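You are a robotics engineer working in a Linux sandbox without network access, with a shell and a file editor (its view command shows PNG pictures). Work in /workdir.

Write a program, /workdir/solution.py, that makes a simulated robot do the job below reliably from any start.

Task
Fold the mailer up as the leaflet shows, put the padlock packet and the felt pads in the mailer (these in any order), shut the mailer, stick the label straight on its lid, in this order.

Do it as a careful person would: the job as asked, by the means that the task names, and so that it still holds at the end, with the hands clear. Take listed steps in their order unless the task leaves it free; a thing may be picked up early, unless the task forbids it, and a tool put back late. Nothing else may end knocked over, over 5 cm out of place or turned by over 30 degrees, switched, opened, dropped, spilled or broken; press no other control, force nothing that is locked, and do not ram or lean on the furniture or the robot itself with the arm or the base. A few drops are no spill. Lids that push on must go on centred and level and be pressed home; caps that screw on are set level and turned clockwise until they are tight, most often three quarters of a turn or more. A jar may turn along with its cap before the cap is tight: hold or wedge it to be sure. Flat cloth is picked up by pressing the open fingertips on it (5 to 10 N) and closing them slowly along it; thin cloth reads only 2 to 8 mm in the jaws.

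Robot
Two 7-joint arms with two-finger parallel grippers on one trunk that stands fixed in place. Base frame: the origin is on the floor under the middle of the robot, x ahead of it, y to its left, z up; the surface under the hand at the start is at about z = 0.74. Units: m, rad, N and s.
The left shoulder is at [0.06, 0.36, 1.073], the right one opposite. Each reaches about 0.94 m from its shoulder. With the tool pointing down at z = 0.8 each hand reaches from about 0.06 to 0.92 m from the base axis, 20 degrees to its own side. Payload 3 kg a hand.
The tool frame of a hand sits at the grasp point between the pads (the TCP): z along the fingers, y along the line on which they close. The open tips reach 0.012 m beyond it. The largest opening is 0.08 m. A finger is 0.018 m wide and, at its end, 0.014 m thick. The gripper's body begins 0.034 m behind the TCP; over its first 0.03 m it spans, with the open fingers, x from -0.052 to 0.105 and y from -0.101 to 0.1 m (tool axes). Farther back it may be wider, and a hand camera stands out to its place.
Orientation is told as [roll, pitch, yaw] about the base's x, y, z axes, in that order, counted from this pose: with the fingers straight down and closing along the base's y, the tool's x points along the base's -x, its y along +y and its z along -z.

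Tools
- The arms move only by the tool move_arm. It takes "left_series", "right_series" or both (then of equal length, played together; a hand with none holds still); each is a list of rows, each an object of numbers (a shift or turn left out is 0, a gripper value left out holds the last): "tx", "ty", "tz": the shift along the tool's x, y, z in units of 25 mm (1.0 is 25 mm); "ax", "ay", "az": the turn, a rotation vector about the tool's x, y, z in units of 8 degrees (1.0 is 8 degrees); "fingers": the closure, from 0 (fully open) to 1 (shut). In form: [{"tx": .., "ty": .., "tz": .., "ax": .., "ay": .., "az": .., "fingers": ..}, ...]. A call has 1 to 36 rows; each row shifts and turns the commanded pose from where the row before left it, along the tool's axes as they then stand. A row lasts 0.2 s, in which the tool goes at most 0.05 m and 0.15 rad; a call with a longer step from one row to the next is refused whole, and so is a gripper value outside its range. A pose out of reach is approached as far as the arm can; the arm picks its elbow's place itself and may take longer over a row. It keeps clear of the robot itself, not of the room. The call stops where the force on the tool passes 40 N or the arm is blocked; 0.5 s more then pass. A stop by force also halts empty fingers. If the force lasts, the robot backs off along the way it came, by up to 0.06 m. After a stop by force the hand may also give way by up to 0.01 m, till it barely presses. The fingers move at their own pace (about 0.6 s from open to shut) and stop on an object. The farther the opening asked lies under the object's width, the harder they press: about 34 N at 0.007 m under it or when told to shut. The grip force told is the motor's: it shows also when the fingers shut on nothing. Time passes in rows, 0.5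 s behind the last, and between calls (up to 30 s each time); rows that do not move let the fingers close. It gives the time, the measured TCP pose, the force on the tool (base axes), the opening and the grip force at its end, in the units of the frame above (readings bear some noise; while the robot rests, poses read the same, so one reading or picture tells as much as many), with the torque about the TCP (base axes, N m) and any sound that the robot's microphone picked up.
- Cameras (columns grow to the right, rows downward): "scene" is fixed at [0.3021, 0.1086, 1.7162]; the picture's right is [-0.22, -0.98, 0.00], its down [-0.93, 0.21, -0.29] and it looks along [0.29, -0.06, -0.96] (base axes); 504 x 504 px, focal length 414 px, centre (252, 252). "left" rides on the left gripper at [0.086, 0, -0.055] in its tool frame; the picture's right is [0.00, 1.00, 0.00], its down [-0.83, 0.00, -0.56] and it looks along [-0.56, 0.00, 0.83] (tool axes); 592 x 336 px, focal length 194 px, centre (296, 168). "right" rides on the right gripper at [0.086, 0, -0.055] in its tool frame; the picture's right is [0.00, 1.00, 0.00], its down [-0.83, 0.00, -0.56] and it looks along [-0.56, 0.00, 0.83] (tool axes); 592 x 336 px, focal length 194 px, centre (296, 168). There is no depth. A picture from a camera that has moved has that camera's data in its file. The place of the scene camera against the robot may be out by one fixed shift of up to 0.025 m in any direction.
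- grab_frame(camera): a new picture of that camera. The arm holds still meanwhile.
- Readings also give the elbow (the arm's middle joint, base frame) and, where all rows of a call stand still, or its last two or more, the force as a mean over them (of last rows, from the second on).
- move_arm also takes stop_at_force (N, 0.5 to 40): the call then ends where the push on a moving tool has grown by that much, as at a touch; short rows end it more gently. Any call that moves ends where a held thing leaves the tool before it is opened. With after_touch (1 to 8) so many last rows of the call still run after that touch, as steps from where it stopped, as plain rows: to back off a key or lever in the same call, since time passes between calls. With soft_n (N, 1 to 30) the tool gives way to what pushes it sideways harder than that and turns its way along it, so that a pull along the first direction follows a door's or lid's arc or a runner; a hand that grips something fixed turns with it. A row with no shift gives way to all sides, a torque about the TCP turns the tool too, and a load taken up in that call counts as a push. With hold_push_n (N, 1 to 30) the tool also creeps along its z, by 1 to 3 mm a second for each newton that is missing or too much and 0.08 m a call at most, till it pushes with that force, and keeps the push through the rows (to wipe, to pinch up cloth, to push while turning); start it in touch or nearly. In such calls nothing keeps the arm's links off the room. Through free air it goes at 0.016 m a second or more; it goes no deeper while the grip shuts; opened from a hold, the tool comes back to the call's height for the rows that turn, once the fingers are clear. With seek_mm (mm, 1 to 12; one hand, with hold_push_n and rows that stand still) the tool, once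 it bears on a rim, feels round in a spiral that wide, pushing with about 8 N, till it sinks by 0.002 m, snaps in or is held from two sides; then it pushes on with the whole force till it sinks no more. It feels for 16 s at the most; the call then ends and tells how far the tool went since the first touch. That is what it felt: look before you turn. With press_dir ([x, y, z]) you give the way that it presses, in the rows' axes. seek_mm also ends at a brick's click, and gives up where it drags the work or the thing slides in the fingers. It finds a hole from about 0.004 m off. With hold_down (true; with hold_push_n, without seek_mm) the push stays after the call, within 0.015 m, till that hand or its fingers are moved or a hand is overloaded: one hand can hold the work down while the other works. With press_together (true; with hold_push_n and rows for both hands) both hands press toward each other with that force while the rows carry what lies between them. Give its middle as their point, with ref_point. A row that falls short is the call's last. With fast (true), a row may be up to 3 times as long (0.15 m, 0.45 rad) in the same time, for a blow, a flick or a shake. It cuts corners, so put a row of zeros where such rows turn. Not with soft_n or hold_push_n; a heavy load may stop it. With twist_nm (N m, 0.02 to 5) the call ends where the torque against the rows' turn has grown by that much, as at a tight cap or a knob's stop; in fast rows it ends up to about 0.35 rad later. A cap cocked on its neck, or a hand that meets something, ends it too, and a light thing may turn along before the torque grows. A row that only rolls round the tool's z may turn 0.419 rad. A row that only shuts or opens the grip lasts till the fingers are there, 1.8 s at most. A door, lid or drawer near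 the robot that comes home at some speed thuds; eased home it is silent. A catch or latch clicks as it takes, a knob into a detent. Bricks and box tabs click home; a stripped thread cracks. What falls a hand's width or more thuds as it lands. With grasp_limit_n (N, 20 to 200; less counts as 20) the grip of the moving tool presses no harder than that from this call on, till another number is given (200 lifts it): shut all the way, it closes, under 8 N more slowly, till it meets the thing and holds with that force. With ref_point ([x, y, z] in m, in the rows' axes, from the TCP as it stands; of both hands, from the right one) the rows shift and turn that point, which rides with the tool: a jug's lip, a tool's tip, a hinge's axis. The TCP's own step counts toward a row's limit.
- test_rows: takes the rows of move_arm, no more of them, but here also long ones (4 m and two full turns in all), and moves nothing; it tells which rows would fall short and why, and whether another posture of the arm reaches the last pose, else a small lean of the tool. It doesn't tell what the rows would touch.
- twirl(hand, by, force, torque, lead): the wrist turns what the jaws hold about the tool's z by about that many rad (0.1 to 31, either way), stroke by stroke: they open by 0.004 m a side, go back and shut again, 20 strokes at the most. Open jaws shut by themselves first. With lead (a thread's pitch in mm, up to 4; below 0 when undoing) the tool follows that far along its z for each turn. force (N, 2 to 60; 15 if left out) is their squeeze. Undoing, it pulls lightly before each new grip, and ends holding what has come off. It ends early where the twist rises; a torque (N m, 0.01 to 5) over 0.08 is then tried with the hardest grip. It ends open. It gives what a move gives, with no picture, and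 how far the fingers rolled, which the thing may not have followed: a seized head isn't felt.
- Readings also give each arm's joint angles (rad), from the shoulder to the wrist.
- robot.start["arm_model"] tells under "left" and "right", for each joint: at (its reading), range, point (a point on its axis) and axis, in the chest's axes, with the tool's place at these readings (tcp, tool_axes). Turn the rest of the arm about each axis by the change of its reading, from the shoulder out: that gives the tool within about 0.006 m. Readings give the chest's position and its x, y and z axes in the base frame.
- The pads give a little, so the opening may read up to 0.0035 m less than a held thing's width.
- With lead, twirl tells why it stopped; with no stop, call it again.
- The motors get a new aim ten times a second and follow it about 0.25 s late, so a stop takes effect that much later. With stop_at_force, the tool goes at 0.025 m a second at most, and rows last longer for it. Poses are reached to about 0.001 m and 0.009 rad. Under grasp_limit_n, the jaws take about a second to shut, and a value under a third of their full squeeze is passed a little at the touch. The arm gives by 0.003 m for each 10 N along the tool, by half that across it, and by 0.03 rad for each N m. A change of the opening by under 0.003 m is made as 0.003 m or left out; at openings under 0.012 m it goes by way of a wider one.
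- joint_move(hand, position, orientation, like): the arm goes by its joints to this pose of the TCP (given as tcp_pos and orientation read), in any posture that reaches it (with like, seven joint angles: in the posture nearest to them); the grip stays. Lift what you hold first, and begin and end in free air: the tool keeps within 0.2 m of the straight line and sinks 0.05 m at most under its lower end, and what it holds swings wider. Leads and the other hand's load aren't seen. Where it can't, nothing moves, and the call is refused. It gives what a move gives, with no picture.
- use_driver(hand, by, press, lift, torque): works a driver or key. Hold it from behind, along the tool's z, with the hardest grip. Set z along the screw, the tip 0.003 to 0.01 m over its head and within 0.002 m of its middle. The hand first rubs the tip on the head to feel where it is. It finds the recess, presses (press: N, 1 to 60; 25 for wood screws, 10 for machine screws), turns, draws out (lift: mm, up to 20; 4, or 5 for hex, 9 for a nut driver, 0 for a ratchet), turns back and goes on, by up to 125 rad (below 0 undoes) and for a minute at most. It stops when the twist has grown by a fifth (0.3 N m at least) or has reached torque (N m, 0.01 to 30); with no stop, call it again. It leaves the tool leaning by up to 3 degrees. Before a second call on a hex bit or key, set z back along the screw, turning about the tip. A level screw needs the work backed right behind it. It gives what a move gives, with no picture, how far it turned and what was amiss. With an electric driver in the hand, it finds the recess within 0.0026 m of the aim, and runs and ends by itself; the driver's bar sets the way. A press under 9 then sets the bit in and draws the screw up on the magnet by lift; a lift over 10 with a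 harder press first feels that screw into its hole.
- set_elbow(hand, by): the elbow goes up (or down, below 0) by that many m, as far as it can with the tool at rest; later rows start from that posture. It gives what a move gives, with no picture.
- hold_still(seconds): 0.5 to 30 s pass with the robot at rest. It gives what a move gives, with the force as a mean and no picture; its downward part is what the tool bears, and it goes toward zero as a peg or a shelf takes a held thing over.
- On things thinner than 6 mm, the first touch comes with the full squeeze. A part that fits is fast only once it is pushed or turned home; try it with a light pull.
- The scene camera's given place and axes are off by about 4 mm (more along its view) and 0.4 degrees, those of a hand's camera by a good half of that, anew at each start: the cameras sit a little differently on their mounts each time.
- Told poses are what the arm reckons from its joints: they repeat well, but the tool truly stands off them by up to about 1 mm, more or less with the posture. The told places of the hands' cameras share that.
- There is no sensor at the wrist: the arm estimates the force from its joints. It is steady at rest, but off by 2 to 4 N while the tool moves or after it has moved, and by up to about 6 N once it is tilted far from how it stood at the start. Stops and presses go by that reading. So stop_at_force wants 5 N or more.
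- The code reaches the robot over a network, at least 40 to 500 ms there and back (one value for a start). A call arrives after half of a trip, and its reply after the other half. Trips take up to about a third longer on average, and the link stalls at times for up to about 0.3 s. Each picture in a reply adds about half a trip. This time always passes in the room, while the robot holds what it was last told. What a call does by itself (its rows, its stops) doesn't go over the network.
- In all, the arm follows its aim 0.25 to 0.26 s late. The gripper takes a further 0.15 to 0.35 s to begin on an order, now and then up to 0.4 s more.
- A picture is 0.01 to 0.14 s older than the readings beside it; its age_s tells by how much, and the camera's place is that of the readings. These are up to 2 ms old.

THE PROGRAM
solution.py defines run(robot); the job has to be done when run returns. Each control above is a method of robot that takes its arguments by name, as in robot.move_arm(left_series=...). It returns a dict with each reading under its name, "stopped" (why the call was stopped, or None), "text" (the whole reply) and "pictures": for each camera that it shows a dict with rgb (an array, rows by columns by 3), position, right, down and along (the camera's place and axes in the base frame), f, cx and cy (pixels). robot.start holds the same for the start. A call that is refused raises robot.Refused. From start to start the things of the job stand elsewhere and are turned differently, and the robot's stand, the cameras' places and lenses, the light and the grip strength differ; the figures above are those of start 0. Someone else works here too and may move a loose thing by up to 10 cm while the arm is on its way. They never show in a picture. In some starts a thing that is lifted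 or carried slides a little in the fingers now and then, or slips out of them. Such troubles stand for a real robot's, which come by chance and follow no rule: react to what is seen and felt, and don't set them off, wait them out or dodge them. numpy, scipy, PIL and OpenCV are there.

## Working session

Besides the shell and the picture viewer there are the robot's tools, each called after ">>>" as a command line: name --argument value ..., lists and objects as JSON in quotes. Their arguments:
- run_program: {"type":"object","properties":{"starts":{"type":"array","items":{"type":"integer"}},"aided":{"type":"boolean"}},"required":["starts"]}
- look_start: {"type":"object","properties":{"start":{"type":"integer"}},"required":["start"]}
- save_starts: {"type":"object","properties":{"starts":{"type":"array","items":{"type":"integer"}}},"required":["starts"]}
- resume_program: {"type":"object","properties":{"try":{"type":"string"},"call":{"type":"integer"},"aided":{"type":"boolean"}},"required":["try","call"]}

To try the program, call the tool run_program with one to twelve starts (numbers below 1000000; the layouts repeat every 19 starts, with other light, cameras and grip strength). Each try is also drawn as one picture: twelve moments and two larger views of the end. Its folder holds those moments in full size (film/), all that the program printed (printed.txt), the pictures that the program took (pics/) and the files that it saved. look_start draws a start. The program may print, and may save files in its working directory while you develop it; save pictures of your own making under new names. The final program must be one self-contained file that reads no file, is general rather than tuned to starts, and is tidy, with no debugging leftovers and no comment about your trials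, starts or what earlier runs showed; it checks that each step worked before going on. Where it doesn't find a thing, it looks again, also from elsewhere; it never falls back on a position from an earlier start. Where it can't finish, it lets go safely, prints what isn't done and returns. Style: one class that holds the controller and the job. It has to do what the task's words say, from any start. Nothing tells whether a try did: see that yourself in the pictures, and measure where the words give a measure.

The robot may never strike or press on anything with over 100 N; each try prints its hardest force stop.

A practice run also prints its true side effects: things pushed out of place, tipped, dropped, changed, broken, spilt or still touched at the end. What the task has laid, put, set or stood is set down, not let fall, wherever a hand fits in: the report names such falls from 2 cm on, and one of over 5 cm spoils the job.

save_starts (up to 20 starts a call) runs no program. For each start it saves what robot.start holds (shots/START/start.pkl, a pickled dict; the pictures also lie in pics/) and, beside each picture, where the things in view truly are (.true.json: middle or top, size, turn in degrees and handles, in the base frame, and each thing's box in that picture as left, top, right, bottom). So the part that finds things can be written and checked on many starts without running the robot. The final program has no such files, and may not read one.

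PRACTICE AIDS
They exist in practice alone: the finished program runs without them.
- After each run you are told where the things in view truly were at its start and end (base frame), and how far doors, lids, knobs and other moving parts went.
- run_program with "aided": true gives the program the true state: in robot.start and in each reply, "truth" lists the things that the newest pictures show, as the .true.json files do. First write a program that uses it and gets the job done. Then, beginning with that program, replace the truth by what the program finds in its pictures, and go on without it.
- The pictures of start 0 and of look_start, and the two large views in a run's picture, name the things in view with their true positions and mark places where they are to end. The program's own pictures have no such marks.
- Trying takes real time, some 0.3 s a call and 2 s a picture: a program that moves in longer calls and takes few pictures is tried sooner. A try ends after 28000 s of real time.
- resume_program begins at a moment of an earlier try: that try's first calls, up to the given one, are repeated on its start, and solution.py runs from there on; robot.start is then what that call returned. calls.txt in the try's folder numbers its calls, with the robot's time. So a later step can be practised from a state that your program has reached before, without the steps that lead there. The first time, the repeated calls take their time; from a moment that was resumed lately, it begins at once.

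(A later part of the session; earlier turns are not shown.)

>>> run_program --starts '[14]' --aided true

```text
start 14: the program ran to its end; ended at 107 s after 37 calls; force stops 1, the hardest at 40 N; side effects: order right back ear is still touched; order flap is still touched; picture: runs/020_start14/film.png
truly, at the start (base frame, m): mailer middle [0.485, -0.03, 0.741], turned -91.0 degrees; padlock packet middle [0.571, 0.37, 0.765], turned -161.0 degrees; mailer inside top [0.489, -0.03, 0.743], turned -91.0 degrees; felt pads middle [0.598, 0.274, 0.763], turned -170.0 degrees; address label middle [0.606, -0.434, 0.815], turned -88.0 degrees; mailer left inner wall middle [0.49, 0.169, 0.741], turned to 0.0 degrees (shut 90.0, open 0.0); mailer left wall top middle [0.489, 0.135, 0.741], turned to 0.0 degrees (shut 90.0, open 0.0); order board middle [0.585, 0.322, 0.747], turned -165.0 degrees; mailer left outer wall middle [0.488, 0.1, 0.741], turned to -0.0 degrees (shut 90.0, open 0.0); mailer left back ear middle [0.577, 0.089, 0.741], turned to 0.0 degrees (shut 90.0, open 0.0); mailer right lid wing middle [0.662, -0.145, 0.741], turned to 0.0 degrees (shut 90.0, open 0.0); mailer right back ear middle [0.571, -0.153, 0.741], turned to 0.0 degrees (shut 90.0, open 0.0); mailer right wall top middle [0.481, -0.195, 0.741], turned to 0.0 degrees (shut 90.0, open 0.0); mailer right inner wall middle [0.48, -0.229, 0.741], turned to 0.0 degrees (shut 90.0, open 0.0); mailer left front ear middle [0.399, 0.093, 0.741], turned to -0.0 degrees (shut 90.0, open 0.0); mailer left lid wing middle [0.668, 0.076, 0.741], turned to 0.0 degrees (shut 90.0, open 0.0)
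truly, at the end (base frame, m): mailer middle [0.364, -0.061, 0.742], turned -106.0 degrees; padlock packet middle [0.571, 0.37, 0.765], turned -161.0 degrees; mailer inside top [0.368, -0.062, 0.743], turned -106.0 degrees; felt pads middle [0.598, 0.274, 0.763], turned -170.0 degrees; address label middle [0.606, -0.434, 0.815], turned -88.0 degrees; mailer right back ear middle [0.38, -0.192, 0.771], turned to -5.9 degrees (shut 90.0, open 0.0); mailer front wall middle [0.281, -0.037, 0.757], turned to 30.4 degrees (shut 90.0, open 0.0); mailer right outer wall middle [0.328, -0.186, 0.742], turned to 0.2 degrees (shut 90.0, open 0.0); mailer lid middle [0.4, -0.072, 0.859], turned to -18.3 degrees (shut 90.0, open 0.0); mailer right wall top middle [0.318, -0.22, 0.742], turned to -0.0 degrees (shut 90.0, open 0.0); mailer back wall middle [0.411, -0.075, 0.771], turned to 108.9 degrees (shut 90.0, open 0.0); mailer right lid wing middle [0.369, -0.178, 0.859], turned to 1.4 degrees (shut 90.0, open 0.0); mailer right inner wall middle [0.309, -0.253, 0.742], turned to -0.0 degrees (shut 90.0, open 0.0); mailer right front ear middle [0.249, -0.154, 0.757], turned to 0.0 degrees (shut 90.0, open 0.0); mailer tuck flap middle [0.4, -0.072, 0.944], turned to -1.4 degrees (shut 90.0, open 0.0); mailer left front ear middle [0.316, 0.079, 0.757], turned to 0.0 degrees (shut 90.0, open 0.0)
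truly, parts that move: mailer left inner wall turns from 90 (shut) to 0 (open) degrees: 0 at the start, 0 to 0 on the way, -0 at the end; mailer left wall top turns from 90 (shut) to 0 (open) degrees: 0 at the start, 0 to 0 on the way, -0 at the end; mailer left outer wall turns from 90 (shut) to 0 (open) degrees: -0 at the start, -0 to 0.1 on the way, 0 at the end; mailer left back ear turns from 90 (shut) to 0 (open) degrees: 0 at the start, -23.6 to 0.2 on the way, -9.9 at the end; mailer right lid wing turns from 90 (shut) to 0 (open) degrees: 0 at the start, 0 to 2.2 on the way, 1.4 at the end; mailer right back ear turns from 90 (shut) to 0 (open) degrees: 0 at the start, -23.6 to 0.1 on the way, -5.9 at the end; mailer right wall top turns from 90 (shut) to 0 (open) degrees: 0 at the start, 0 to 0 on the way, -0 at the end; mailer right inner wall turns from 90 (shut) to 0 (open) degrees: 0 at the start, 0 to 0 on the way, -0 at the end
```

```bash
cd /workdir; ./show 3 0.8
```

```text
/workdir/runs/020_start14/
  5.2 5 L[-328 -90 280] R[271 -81 280]
         box[0 0 1|0] t0
 16.4 185 R[30 12 22]
 17.9 186 R[30 13 18] e[0 0 5|0] F[5 -6 16] {f+/base 0, f-/base 0}
== held: call 8, t=18
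 28.4 213 L[-30 -83 57] F[-2 -4 -0] {f+/FW 0, f-/FW 0}
        FW=75 box[-0 4 1|0] t0
 30.3 215 L[-31 -128 33]
        FW=40 box[-0 4 1|0] t0
 31.2 191 R[30 12 25]
 32.8 185 R[45 93 22]
        FW=40 box[0 0 1|0] t0
 34.3 186 R[45 93 18] e[0 1 5|0] F[4 -6 14] {f+/BW 0, f+/rBE 0, f-/BW 0}
        FW=40 box[0 0 2|0] t0
 37.0 223 L[-40 -61 107] F[-2 -4 2]
        BW=28 FW=61 box[-1 8 30|-1] t28
 39.3 224 L[-40 36 152] ARMS 42 fore/body | left hand out of reach, approached as far as the arm can: row 8 (row 8: the arm would meet the other arm; short by 0.013 m and 0.0 rad)
        BW=70 FW=62 box[-1 40 57|-1] t70
 41.4 225 L[-41 -95 107]
        BW=29 FW=40 box[-1 9 30|-1] t29
   () BW=28 FW=40 box[-1 9 30|-1] t29
 44.9 230 R[250 151 259]
        BW=28 FW=40 box[-1 8 30|-1] t29
 47.8 231 L[-30 26 94]
 52.4 232 L[-31 -20 30]
        BW=27 FW=40 box[-1 1 8|-1] t6
   () BW=27 FW=40 box[-1 -0 2|-1] t1
 55.5 185 L[-30 -37 22]
        BW=27 FW=40 box[0 0 1|0] t0
 57.1 186 L[-30 -37 18] e[-0 1 5|0] F[-5 -0 18] {f+/base 0, f-/base 0}
== front held: call 24, t=57
 60.8 239 R[45 279 89]
 65.9 240 R[45 26 68] F[-0 5 1] {f+/LID 0, f-/LID 0} ARMS 45 block/body
        BW=130 FW=39 LID=-7 box[1 0 1|0] t0
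 73.6 242 R[45 15 52] e[0 8 6|0] F[4 17 12] {f+/LID 0, f-/LID 0} ARMS 27 block/body
        lBE=-24 rBE=-24 BW=145 FW=39 LID=-34 box[1 -3 1|-1] t0
 76.2 243 R[45 145 114]
        lBE=-10 rBE=-10 BW=80 FW=39 LID=-14 box[2 -5 1|-2] t0
== back wall: call 29, t=76
 77.6 247 R[51 151 116] L[-28 -35 18] {f+/base 0, f-/base 0} STOP stopped in row 2 (left hand): the force on the tool passed its limit at 40 N (the readings are from after the 
        lBE=-10 rBE=-10 BW=79 FW=39 LID=-14 box[-0 2 1|0] t0
 91.8 251 R[137 24 13] e[-3 2 3|1] F[-4 4 10] {body/BW 0, body/LID 0, block/rBE 0, block/rWG 0, f+/table 0, f-/table 0} ARMS 23 body/body
        lBE=-10 rBE=-8 BW=110 FW=34 LID=-18 box[13 -31 2|-19] t0
 94.8 255 L[8 -74 58] e[-2 1 0|0] ARMS 38 body/l6
        lBE=-10 rWG=2 BW=110 FW=30 LID=-19 box[18 -57 2|-6] t0
 96.3 256 L[7 -40 46] e[-2 2 -1|0] F[-4 -2 2] {cam/FW 0} ARMS 23 block/body
        lBE=-10 rWG=2 BW=109 FW=30 LID=-19 box[18 -57 2|-6] t0
104.3 257 L[7 -27 30] e[-3 1 0|0] F[-2 -3 3] {body/LID 2, body/rWG 2, block/LID 0, cam/FW 0} ARMS 17 block/body
        lBE=-10 rWG=2 rBE=-6 BW=109 FW=22 LID=-20 box[15 -48 1|-11] t0
107.0 258 L[7 -106 93] e[-3 2 -1|0] ARMS 39 body/l6
        ~lBE=-10 rBE=-6 BW=109 FW=30 LID=-18 box[15 -48 2|-11] t0
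== front wall: call 37, t=107
```

```bash
cd /workdir; ls -la; cat job.py; cat dev.py; cat solution.py
```

```text
total 84
drwxr-xr-x  8 agent agent  4096 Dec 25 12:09 .
drwxr-xr-x 22 root  root   4096 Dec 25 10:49 ..
drwxr-xr-x  2 agent agent  4096 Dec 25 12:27 __pycache__
-rw-r--r--  1 agent agent  7921 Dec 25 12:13 dev.py
-rw-r--r--  1 agent agent 12596 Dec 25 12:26 job.py
-rw-r--r--  1 agent agent   732 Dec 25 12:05 lay.py
-rw-r--r--  1 agent agent  6239 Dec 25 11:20 lib.py
-rw-r--r--  1 agent agent   976 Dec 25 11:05 ortho.py
drwxr-xr-x  2 agent agent  4096 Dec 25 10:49 pics
drwxr-xr-x 21 agent agent  4096 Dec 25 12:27 runs
-rw-r--r--  1 agent agent   572 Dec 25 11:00 sheet.py
drwxr-xr-x 21 agent agent  4096 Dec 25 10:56 shots
-rwxr-xr-x  1 agent agent   258 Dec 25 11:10 show
-rw-r--r--  1 agent agent   919 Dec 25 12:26 solution.py
drwxr-xr-x  3 agent agent  4096 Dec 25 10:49 start0
drwxr-xr-x  2 agent agent  4096 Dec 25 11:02 v
"""Fold a roll-end mailer, pack it, shut it and label it.

Lengths are in mm and angles in degrees, in the bench frame: u to the robot's right, v away from it,
w up from the table. A place is (u, v, yaw). A hand's pose is (u, v, w, azimuth, pitch, roll): the
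azimuth is where its camera sits, a positive pitch leans the hand toward the camera.
Moves are written for the right hand; side -1 mirrors them for the left.
"""
import cv2
import numpy as np
from scipy.spatial.transform import Rotation

LEFT, RIGHT = -1, 1
HAND = {LEFT: 'left', RIGHT: 'right'}
TO_BENCH = np.array([[0., -1, 0], [1, 0, 0], [0, 0, 1]])
TABLE = np.array([0, 0, 0.74])
TIP = 12.4
OPEN, SHUT = 80., 0.


def cos(a):
    return np.cos(np.radians(a))


def sin(a):
    return np.sin(np.radians(a))


def turn(axis, angle):
    return Rotation.from_rotvec(np.radians(angle) * np.asarray(axis, float)).as_matrix()


def axes(pose):
    """The tool's axes, as columns."""
    return Rotation.from_euler('ZYX', pose[3:6], degrees=True).as_matrix() * [1, -1, -1]


def pose_at(point, azimuth, pitch=0., roll=0., spot=(0, 0, 0)):
    """The pose that brings a spot of the tool to a point."""
    pose = np.array([*point, azimuth, pitch, roll], float)
    pose[:3] -= axes(pose) @ spot
    return pose


def shifted(pose, u=0., v=0., w=0.):
    return pose + np.array([u, v, w, 0, 0, 0])


def placed(pose, place, side=RIGHT):
    """A pose given in a place's frame (mirrored for the left side), in the bench frame."""
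    u, v, w, azimuth, pitch, roll = pose
    if side == LEFT:
        u, azimuth, roll = -u, -180 - azimuth, -roll
    c, s = cos(place[2]), sin(place[2])
    return np.array([place[0] + c * u - s * v, place[1] + s * u + c * v, w, azimuth + place[2], pitch, roll])


def blank_panels():
    """name: (parent, point on the crease, crease axis, outline) of the flat blank."""
    def both(half):
        return half + [(-u, v) for u, v in half[::-1]]

    panels = {
        'base': (None, (0, 0), (1, 0), both([(98.3, -59), (98.3, 59)])),
        'front wall': ('base', (0, -59), (-1, 0), both([(95, -121.7), (95, -59)])),
        'back wall': ('base', (0, 59), (1, 0), both([(95, 59), (95, 121.9)])),
        'lid': ('back wall', (0, 121.9), (1, 0), both([(87.2, 121.9), (87.2, 236.6)])),
        'tuck flap': ('lid', (0, 236.6), (1, 0),
                      both([(82.5, 236.6), (82.5, 271.5), (79.5, 282.5), (71.5, 290.5), (60.5, 293.5)])),
    }
    ear = [(95, 62.5), (145, 63), (149, 66.5), (149, 104), (124, 118.5), (95, 120)]
    wing = [(87.2, 124), (103, 129), (117, 139), (131, 156), (141, 175), (141, 212), (87.2, 230)]
    for side, name in HAND.items():
        for part, parent, outline in (
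                ('front ear', 'front wall', [(u, -v) for u, v in ear]),
                ('back ear', 'back wall', ear),
                ('lid wing', 'lid', wing),
                ('outer wall', 'base', [(98.3, -60.5), (161.2, -60.5), (161.2, 60.5), (98.3, 60.5)]),
                ('wall top', name + ' outer wall', [(161.2, -56.5), (168.1, -56.5), (168.1, 56.5), (161.2, 56.5)]),
                ('inner wall', name + ' wall top', [(168.1, -56.5), (229, -53), (229, 53), (168.1, 56.5)])):
            panels[f'{name} {part}'] = (parent, (side * outline[0][0], 0), (0, -side),
                                        [(side * u, v) for u, v in outline])
    return panels


PANELS = blank_panels()


def panel_frames(place, folds):
    """name: (rotation, shift) that carry the flat blank's points to the bench frame."""
    frames = {}
    for name, (parent, point, axis, _) in PANELS.items():
        if parent is None:
            frames[name] = turn((0, 0, 1), place[2]), np.array([place[0], place[1], 0.])
        else:
            outer, shift = frames[parent]
            fold, point = turn((*axis, 0), folds.get(name, 0.)), np.array([*point, 1.5])
            frames[name] = outer @ fold, shift + outer @ (point - fold @ point)
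    return frames


class Trouble(Exception):
    """A step did not work."""


class Packer:
    def __init__(self, robot):
        self.robot = robot
        self.reply = robot.start
        self.aim = {side: np.array([0, 0, 0, -90., 0, 0]) for side in HAND}
        for side in HAND:
            self.aim[side] = self.measured(side)
        self.box = None
        self.edge = None

    # ---- motion

    def measured(self, side):
        name = HAND[side]
        tool = TO_BENCH @ Rotation.from_euler('xyz', self.reply[name + '_orientation']).as_matrix() * [-1, 1, -1]
        angles = Rotation.from_matrix(tool * [1, -1, -1]).as_euler('ZYX', degrees=True)
        angles[0] += 360 * np.round((self.aim[side][3] - angles[0]) / 360)
        return np.r_[TO_BENCH @ (self.reply[name + '_tcp_pos'] - TABLE) * 1000, angles]

    def force(self, side):
        return TO_BENCH @ self.reply[HAND[side] + '_ft_force']

    def gap(self, side):
        return self.reply[HAND[side] + '_finger_gap'] * 1000

    def move(self, paths, step=35., wait=0., **options):
        """Lead the hands through paths {side: [pose or (pose, opening), ...]}; tells whether they ran through."""
        stations = []
        now = {side: self.aim[side] for side in paths}
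        for i in range(max(map(len, paths.values()))):
            goals = {side: path[min(i, len(path) - 1)] for side, path in paths.items()}
            goals = {side: goal if isinstance(goal, tuple) else (goal, None) for side, goal in goals.items()}
            count = 1
            for side, (goal, _) in goals.items():
                change = goal - now[side]
                count = max(count, np.linalg.norm(change[:3]) / step,
                            np.hypot(abs(change[3]) + abs(change[5] * sin(goal[4])), np.hypot(*change[4:])) / 8)
            count = int(np.ceil(count))
            for k in range(1, count + 1):
                stations.append({side: (now[side] + (goal - now[side]) * k / count, opening)
                                 for side, (goal, opening) in goals.items()})
            now = {side: goal for side, (goal, _) in goals.items()}
        stations += [stations[-1]] * round(wait / 0.2)
        for first in range(0, len(stations), 36):
            series = {HAND[side] + '_series': [] for side in paths}
            for station in stations[first:first + 36]:
                for side, (pose, opening) in station.items():
                    tool = axes(self.aim[side])
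                    shift = tool.T @ (pose - self.aim[side])[:3] / 25
                    spin = Rotation.from_matrix(tool.T @ axes(pose)).as_rotvec(degrees=True) / 8
                    row = dict(zip(('tx', 'ty', 'tz', 'ax', 'ay', 'az'), map(float, (*shift, *spin))))
                    if opening is not None:
                        row['fingers'] = float(1 - opening / OPEN)
                    series[HAND[side] + '_series'].append(row)
                    self.aim[side] = pose
            self.reply = self.robot.move_arm(**series, **options)
            if 'out of reach' in self.reply['text']:
                for side in paths:
                    self.aim[side] = self.measured(side)
                return False
            if self.reply['stopped']:
                for side in HAND if 'limit' in self.reply['stopped'] else paths:
                    self.aim[side] = self.measured(side)
                return False
        return True

    def on_box(self, side, path):
        """A path written for the right hand in the mailer's frame, as that side's path in the bench frame."""
        return [(placed(item[0], self.box, side), item[1]) if isinstance(item, tuple) else placed(item, self.box, side)
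                for item in path]

    def work(self, side, path, **options):
        return self.move({side: self.on_box(side, path)}, **options)

    def rest(self, seconds):
        self.reply = self.robot.hold_still(seconds=seconds)

    def press(self, side, point, azimuth, pitch, force=14., card=3., hover=40.):
        """Press both open fingertips on flat card at a point of the mailer."""
        touch = pose_at((*point, card - 1.2), azimuth, pitch, spot=(9 * np.sign(pitch), 0, TIP))
        self.work(side, [(shifted(touch, w=hover), OPEN), shifted(touch, w=5)])
        self.work(side, [shifted(touch, w=-0.3 * force)], step=3.)

    def lift(self, side, height):
        pose = self.aim[side].copy()
        pose[2] = height
        self.move({side: [pose]})

    def park(self, *sides, azimuth=-90.):
        self.move({side: [placed(np.array([300, 400, 280, azimuth, 0, 0.]), (0, 0, 0), side)] for side in sides})

    # ---- folding

    def drag(self, side, target):
        grip = relative_pose(self.aim[side], self.box)
        self.move({side: [placed(grip, self.box + (target - self.box) * k / 6) for k in range(1, 7)]}, step=6.)

    @staticmethod
    def on_front_wall(angle, radius, pitch, u):
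        """Shut fingertips against the outside of the front wall."""
        return pose_at((u, -59 - radius * cos(angle) - 1.5 * sin(angle), 1.5 + radius * sin(angle) - 1.5 * cos(angle)),
                       -90, pitch, spot=(-9, 0, TIP))

    def bend_front_crease(self):
        def arc(angle):
            return self.on_front_wall(angle, np.interp(angle, [-9, 10, 40], [58, 55, 50]),
                                      np.interp(angle, [-9, 30], [20, 30]), 30)
        start = arc(-9)
        self.work(LEFT, [(shifted(start, v=-18, w=70), SHUT), shifted(start, v=-18), start]
                  + [arc(a) for a in range(-5, 81, 5)], wait=2.)
        self.work(LEFT, [arc(a) for a in range(70, 29, -10)] + [shifted(arc(30), v=-10)])

    def bend_back_crease(self):
        """With the back wall held down, raise the base by the front wall."""
        def arc(angle):
            radius = np.interp(angle, [8, 25], [160, 146])
            return pose_at((40, 59 - radius * cos(angle), 1.5 + radius * sin(angle)), -90,
                           np.interp(angle, [8, 40], [30, 42]), spot=(-9, 0, TIP))
        self.work(LEFT, [arc(a) for a in range(8, 45, 4)])
        self.work(LEFT, [arc(a) for a in range(50, 93, 6)], wait=3.)
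        self.work(LEFT, [arc(a) for a in range(84, 43, -10)] + [shifted(arc(44), v=-35)])

    def tip_onto_base(self):
        def arc(angle):
            return pose_at((30, 59 - 90 * cos(angle), 3 + 90 * sin(angle)), -90, 0, spot=(9, 0, TIP))
        self.work(RIGHT, [pose_at((60, 130, 150), 90, 28), pose_at((250, 150, 260), 90, 10)])
        self.work(LEFT, [pose_at((30, -95, 185), -90, 10), (pose_at((30, 25, 180), -90, 0), OPEN), arc(62)])
        self.work(LEFT, [arc(a) for a in range(55, 9, -5)], step=6.)

    def fold_back_wall(self):
        def arc(angle, radius, pitch=None):
            pitch = np.interp(angle, [25, 60, 90, 150], [30, 45, 45, 28]) if pitch is None else pitch
            return pose_at((45, 59 + radius * cos(angle) + 1.5 * sin(angle), 1.5 + radius * sin(angle) - 1.5 * cos(angle)),
                           90, pitch, spot=(-9, 0, TIP))
        self.work(RIGHT, [(shifted(arc(22, 262, 20), w=130), SHUT), arc(22, 255, 20), arc(22, 222)])
        self.work(RIGHT, [arc(a, 222) for a in range(25, 86, 5)] + [arc(88, 150), arc(92, 82)]
                  + [arc(a, 78) for a in range(100, 131, 10)])
        self.work(RIGHT, [arc(a, 76) for a in (135, 140, 144, 148, 151)], wait=6.)
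        self.work(RIGHT, [arc(a, 80) for a in range(140, 89, -10)] + [shifted(arc(90, 80), v=70, w=30)])

    def fold_front_wall(self):
        hold = pose_at((140, 22, 1.8), 90, 0, spot=(0, 0, TIP))
        self.move({RIGHT: self.on_box(RIGHT, [pose_at((260, 150, 130), 90, 20), (shifted(hold, u=90, w=60), OPEN),
                                              shifted(hold, u=50, w=8), shifted(hold, w=6)]),
                   LEFT: self.on_box(LEFT, [pose_at((30, -20, 40), -90, 10), pose_at((30, -30, 110), -90, 10),
                                            (pose_at((10, -135, 100), -90, 20), SHUT)])})
        self.work(RIGHT, [shifted(hold, w=-4.5)], step=3.)

        def arc(angle):
            return self.on_front_wall(angle, 51, np.interp(angle, [30, 60], [30, 35]), -10)
        self.work(LEFT, [shifted(arc(30), v=-25), arc(30)] + [arc(a) for a in range(40, 91, 10)])
        self.work(LEFT, [arc(a) for a in range(100, 131, 10)])
        self.work(LEFT, [arc(a) for a in range(135, 156, 5)], wait=6.)
        self.work(LEFT, [arc(a) for a in range(140, 69, -10)] + [shifted(arc(70), v=-15, w=40)])


def relative_pose(pose, place):
    c, s = cos(place[2]), sin(place[2])
    u, v = pose[:2] - place[:2]
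    return np.array([c * u + s * v, c * v - s * u, pose[2], pose[3] - place[2], *pose[4:]])
"""development harness: truth, logging, clearances, resume"""
import sys,pickle,os,json,itertools
sys.path.insert(0,'/workdir')
import numpy as np, cv2
from PIL import Image
import job
from job import *
SHORT={'front wall':'FW','back wall':'BW','lid':'LID','tuck flap':'TF','base':'base'}
for S,s_ in (('left','l'),('right','r')):
    for a,b in (('front ear','FE'),('back ear','BE'),('outer wall','OW'),('wall top','WT'),('inner wall','IW'),('lid wing','WG')): SHORT[S+' '+a]=s_+b
def boxpts(x,y,z,d=5):
    g=[np.linspace(a,b,max(2,int(abs(b-a)/d)+1)) for a,b in (x,y,z)]
    P=np.array(list(itertools.product(*g)))
    return P[np.any([(P[:,i]==g[i][0])|(P[:,i]==g[i][-1]) for i in range(3)],0)]
def cyl(r,z):
    return np.array([(r*cos(a),r*sin(a),zz) for a in range(0,360,10) for zz in np.arange(z[0],z[1]+1,8)])
FIX={'body':np.r_[boxpts((-21,21),(-100,100),(-50,-34)),boxpts((-29,29),(-100,100),(-100,-55))],'block':boxpts((-52,-28),(-18,18),(-83,-45)),
     'stalk':boxpts((30,75),(-10,10),(-78,-62)),'cam':boxpts((75,112),(-21,21),(-80,-47)),'link7':cyl(46,(-230,-105))}
def hand_parts(pose,gap):
    F=np.array([(x,gap/2+t*np.interp(z,[-34,-23,5,12.4],[24,24,14,13.5]),z) for x in (-9,-3,3,9) for t in (0,.5,1) for z in np.linspace(-34,12.4,17)])
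    R=axes(pose)
    return {k:P@R.T+pose[:3] for k,P in {**FIX,'f+':F,'f-':F*[1,-1,1]}.items()}
def poly_dist(P,poly):
    poly=np.array(poly,float); a=poly; b=np.roll(poly,-1,0); e=b-a
    t=np.clip(((P[:,None,:2]-a)*e).sum(2)/(e*e).sum(1),0,1)
    d=np.linalg.norm(P[:,None,:2]-a-t[...,None]*e,axis=2).min(1)
    cr=e[:,0]*(P[:,None,1]-a[:,1])-e[:,1]*(P[:,None,0]-a[:,0])
    d[(cr>=0).all(1)|(cr<=0).all(1)]=0
    return np.hypot(d,np.maximum(abs(P[:,2]-1.5)-1.5,0))
def clearance(pose,gap,frames,lim=4):
    out=[]
    for k,P in hand_parts(pose,gap).items():
        if P[:,2].min()<lim: out.append('%s/table %.0f'%(k,P[:,2].min()))
        for n,(R,t) in frames.items():
            d=poly_dist((P-t)@R,PANELS[n][3]).min()
            if d<lim: out.append('%s/%s %.0f'%(k,SHORT[n],d))
    return out
def hands_apart(a,ga,b,gb):
    from scipy.spatial import cKDTree
    A=hand_parts(a,ga);B=hand_parts(b,gb); T={k:cKDTree(P) for k,P in B.items()}
    return min((T[kb].query(P)[0].min(),ka,kb) for ka,P in A.items() for kb in B)
def arm_points(model,chest,q):
    """joint origins and axes in the bench frame"""
    R=np.eye(3);t=np.zeros(3);out=[]
    for P,A,at,qq in zip(model['point'],model['axis'],model['at'],q):
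        p=R@P+t; a=R@A; out.append((TO_BENCH@(p+chest-TABLE)*1000,TO_BENCH@a))
        Q=turn(a/np.linalg.norm(a),np.degrees(qq-at)); R=Q@R; t=Q@(t-p)+p
    return out
def arm_spheres(model,chest,q,pose,gap):
    J=arm_points(model,chest,q); S=[]
    def cap(n,a,b,r): S.extend((n,*(a+(b-a)*t),r) for t in np.linspace(0,1,8))
    el,a4=J[3]; wr,a6=J[5]; a5=J[4][1]; z=axes(pose)[:,2]
    cap('elbow',el-60*a4,el+60*a4,60); cap('upper',J[1][0],J[2][0],60); cap('fore',wr-330*a5,wr-200*a5,58)
    cap('plate',wr-200*a5-50*a6,wr-85*a6,38); cap('l6',wr-80*a6,wr+20*a6,50); cap('l7',pose[:3]-125*z,pose[:3]-270*z,46)
    for k,P in hand_parts(pose,gap).items():
        if k!='link7': S.extend((k,*p,0) for p in P[::7])
    return [x[0] for x in S],np.array([x[1:] for x in S])
def arms_apart(A,B):
    D=np.linalg.norm(A[1][:,None,:3]-B[1][None,:,:3],axis=2)-A[1][:,None,3]-B[1][None,:,3]
    i,j=np.unravel_index(D.argmin(),D.shape); return D.min(),A[0][i],B[0][j]
def relative(pose,place):
    c,s=cos(place[2]),sin(place[2]); d=pose[:2]-place[:2]
    return np.r_[c*d[0]+s*d[1],-s*d[0]+c*d[1],pose[2],pose[3]-place[2],pose[4:]]
def bench(p): return TO_BENCH@(np.array(p)-TABLE)*1000
class Tap:
    def __init__(s,robot,dev): s.r=robot; s.d=dev; s.start=robot.start; s.Refused=robot.Refused
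    def __getattr__(s,k):
        def call(**kw):
            rep=getattr(s.r,k)(**kw); s.d.calls+=1; s.d.note(rep); return rep
        return call
class Dev(Packer):
    KEEP=None
    def __init__(s,robot,resume=None,edge=None):
        s.f=open('log.txt','w'); s.T={}; s.calls=0; s.npic=0; s.fresh=set(); s.quiet=False; s.model=robot.start.get('arm_model')
        super().__init__(Tap(robot,s)); s.edge=edge
        if resume:
            d=pickle.load(open('/workdir/runs/%s/state_%d.pkl'%resume,'rb')); s.__dict__.update(d); s.npic=0
        s.note(robot.start)
    def mark(s,name):
        pickle.dump({k:v for k,v in s.__dict__.items() if k not in ('f','robot','reply','quiet')},open('state_%d.pkl'%s.calls,'wb'))
        s.log('== %s: call %d, t=%.0f'%(name,s.calls,s.reply['time']))
    def log(s,*a): print(*a,file=s.f,flush=True)
    def note(s,rep):
        t=rep.get('truth')
        if t is not None:
            t=t.get('things',[]) if isinstance(t,dict) else t
            s.fresh={x['name'] for x in t}
            for x in t: s.T[x['name']]=x
    def true_place(s,name='mailer'):
        m=s.T[name]; yaw=m['yaw']+90
        if name=='mailer':
            for n,sg in (('front wall',-1),('back wall',1)):
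                if 'mailer '+n in s.fresh and 'mailer' not in s.fresh: pass
        return np.r_[bench(m['centre'])[:2],(yaw+180)%360-180]
    def true_folds(s): return {k[7:]:x['now'] for k,x in s.T.items() if 'now' in x and k[7:] in PANELS}
    def true_frames(s):
        fr=panel_frames(s.true_place(),s.true_folds())
        return fr
    def status(s):
        if 'mailer' not in s.T: return ''
        o=' '.join('%s%s=%.0f'%('' if 'mailer '+k in s.fresh else '~',SHORT[k],a) for k,a in s.true_folds().items() if abs(a)>1.5)
        m=s.T['mailer']; ref=s.box if s.box is not None else np.zeros(3)
        r=relative(np.r_[bench(m['centre']),s.true_place()[2],0,0],ref)
        return o+' %sbox[%.0f %.0f %.0f|%.0f] t%s'%('' if 'mailer' in s.fresh else '~',*r[:4],m['tilt'])
    def move(s,paths,tag='',**kw):
        ok=super().move(paths,**kw)
        if s.quiet and ok: return ok
        t='%5.1f %s'%(s.reply['time'],tag or sys._getframe(2 if sys._getframe(1).f_code.co_name=='work' else 1).f_lineno)
        ref=s.box if s.box is not None else np.zeros(3)
        for h in paths:
            m=s.measured(h); e=m-s.aim[h]
            t+=' %s[%.0f %.0f %.0f]'%(HAND[h][0].upper(),*relative(m,ref)[:3])
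            if abs(e).max()>1.5: t+=' e[%.0f %.0f %.0f|%.0f]'%(*e[:3],abs(e[3:]).max())
            if np.linalg.norm(s.force(h))>4: t+=' F[%.0f %.0f %.0f]'%tuple(s.force(h))
            if 0.5<s.gap(h)<78.5: t+=' g%.1f'%s.gap(h)
            if 'mailer' in s.T and s.T['mailer']['tilt']<3:
                c=clearance(m,s.gap(h),s.true_frames(),2.5)
                if c: t+=' {'+', '.join(c)+'}'
        d=arms_apart(*[arm_spheres(s.model[HAND[h]],np.array(s.reply['chest position']),s.reply[HAND[h]+'_joint angles'],s.measured(h),s.gap(h)) for h in HAND])
        if d[0]<50: t+=' ARMS %.0f %s/%s'%d
        for h in paths:
            q=np.array(s.reply[HAND[h]+'_joint angles']); r=np.array(s.model[HAND[h]]['range']); m=np.minimum(q-r[:,0],r[:,1]-q)
            if m.min()<0.15: t+=' LIM %s q%d=%.2f'%(HAND[h][0],m.argmin()+1,q[m.argmin()])
        if s.reply['stopped']: t+=' STOP '+str(s.reply['stopped'])[:110]
        for l in s.reply['text'].split('\n'):
            k=l.split(':')[0]
            if not (k.startswith(('left_','right_','chest','time','stop')) or 'joints allow' in k): t+=' | '+l[:160]
        st=s.status()
        if st!=getattr(s,'laststatus',None): t+='\n        '+st
        s.laststatus=st; s.log(t); return ok
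    def snap(s,cam='scene',tag=''):
        s.npic+=1; p=s.robot.grab_frame(camera=cam)['pictures'][cam]; n='p%02d_%s_%s'%(s.npic,cam,tag)
        pickle.dump({**p,'truth':dict(s.T),'fresh':s.fresh,'hands':{h:(s.measured(h),s.gap(h)) for h in HAND}},open(n+'.pkl','wb')); Image.fromarray(np.array(p['rgb'],np.uint8)).save(n+'.png')
        st=s.status()
        if st!=getattr(s,'laststatus',None): s.log('   (%s) %s'%(tag,st))
        s.laststatus=st
        return p
import sys; sys.path.insert(0,'/workdir')
from dev import *
def run(robot):
    c=Dev(robot,edge=306); c.box=c.true_place()
    c.move({LEFT:[np.array([-300,400,280,-90,0,0.])],RIGHT:[np.array([300,400,280,90,0,0.])]}); c.snap()
    target=np.array([60,c.edge+121.7-25,0])
    c.quiet=True
    c.press(RIGHT,(0,20),90,28,force=10)
    c.drag(RIGHT,c.box+(target-c.box)*1.17); c.lift(RIGHT,25); c.box=c.true_place(); c.quiet=False
    c.press(RIGHT,(30,15),90,28,force=14,hover=6)
    c.mark('held')
    c.bend_front_crease(); c.lift(RIGHT,25); c.box=c.true_place()
    c.press(RIGHT,(45,95),90,28,force=14,hover=6)
    c.bend_back_crease(); c.snap()
    c.tip_onto_base(); c.snap(); c.box=c.true_place()
    c.press(LEFT,(30,-40),-90,26,force=15,hover=12)
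    c.mark('front held')
    c.fold_back_wall(); c.snap(); c.box=c.true_place()
    c.mark('back wall')
    c.fold_front_wall(); c.snap()
    c.mark('front wall')
```

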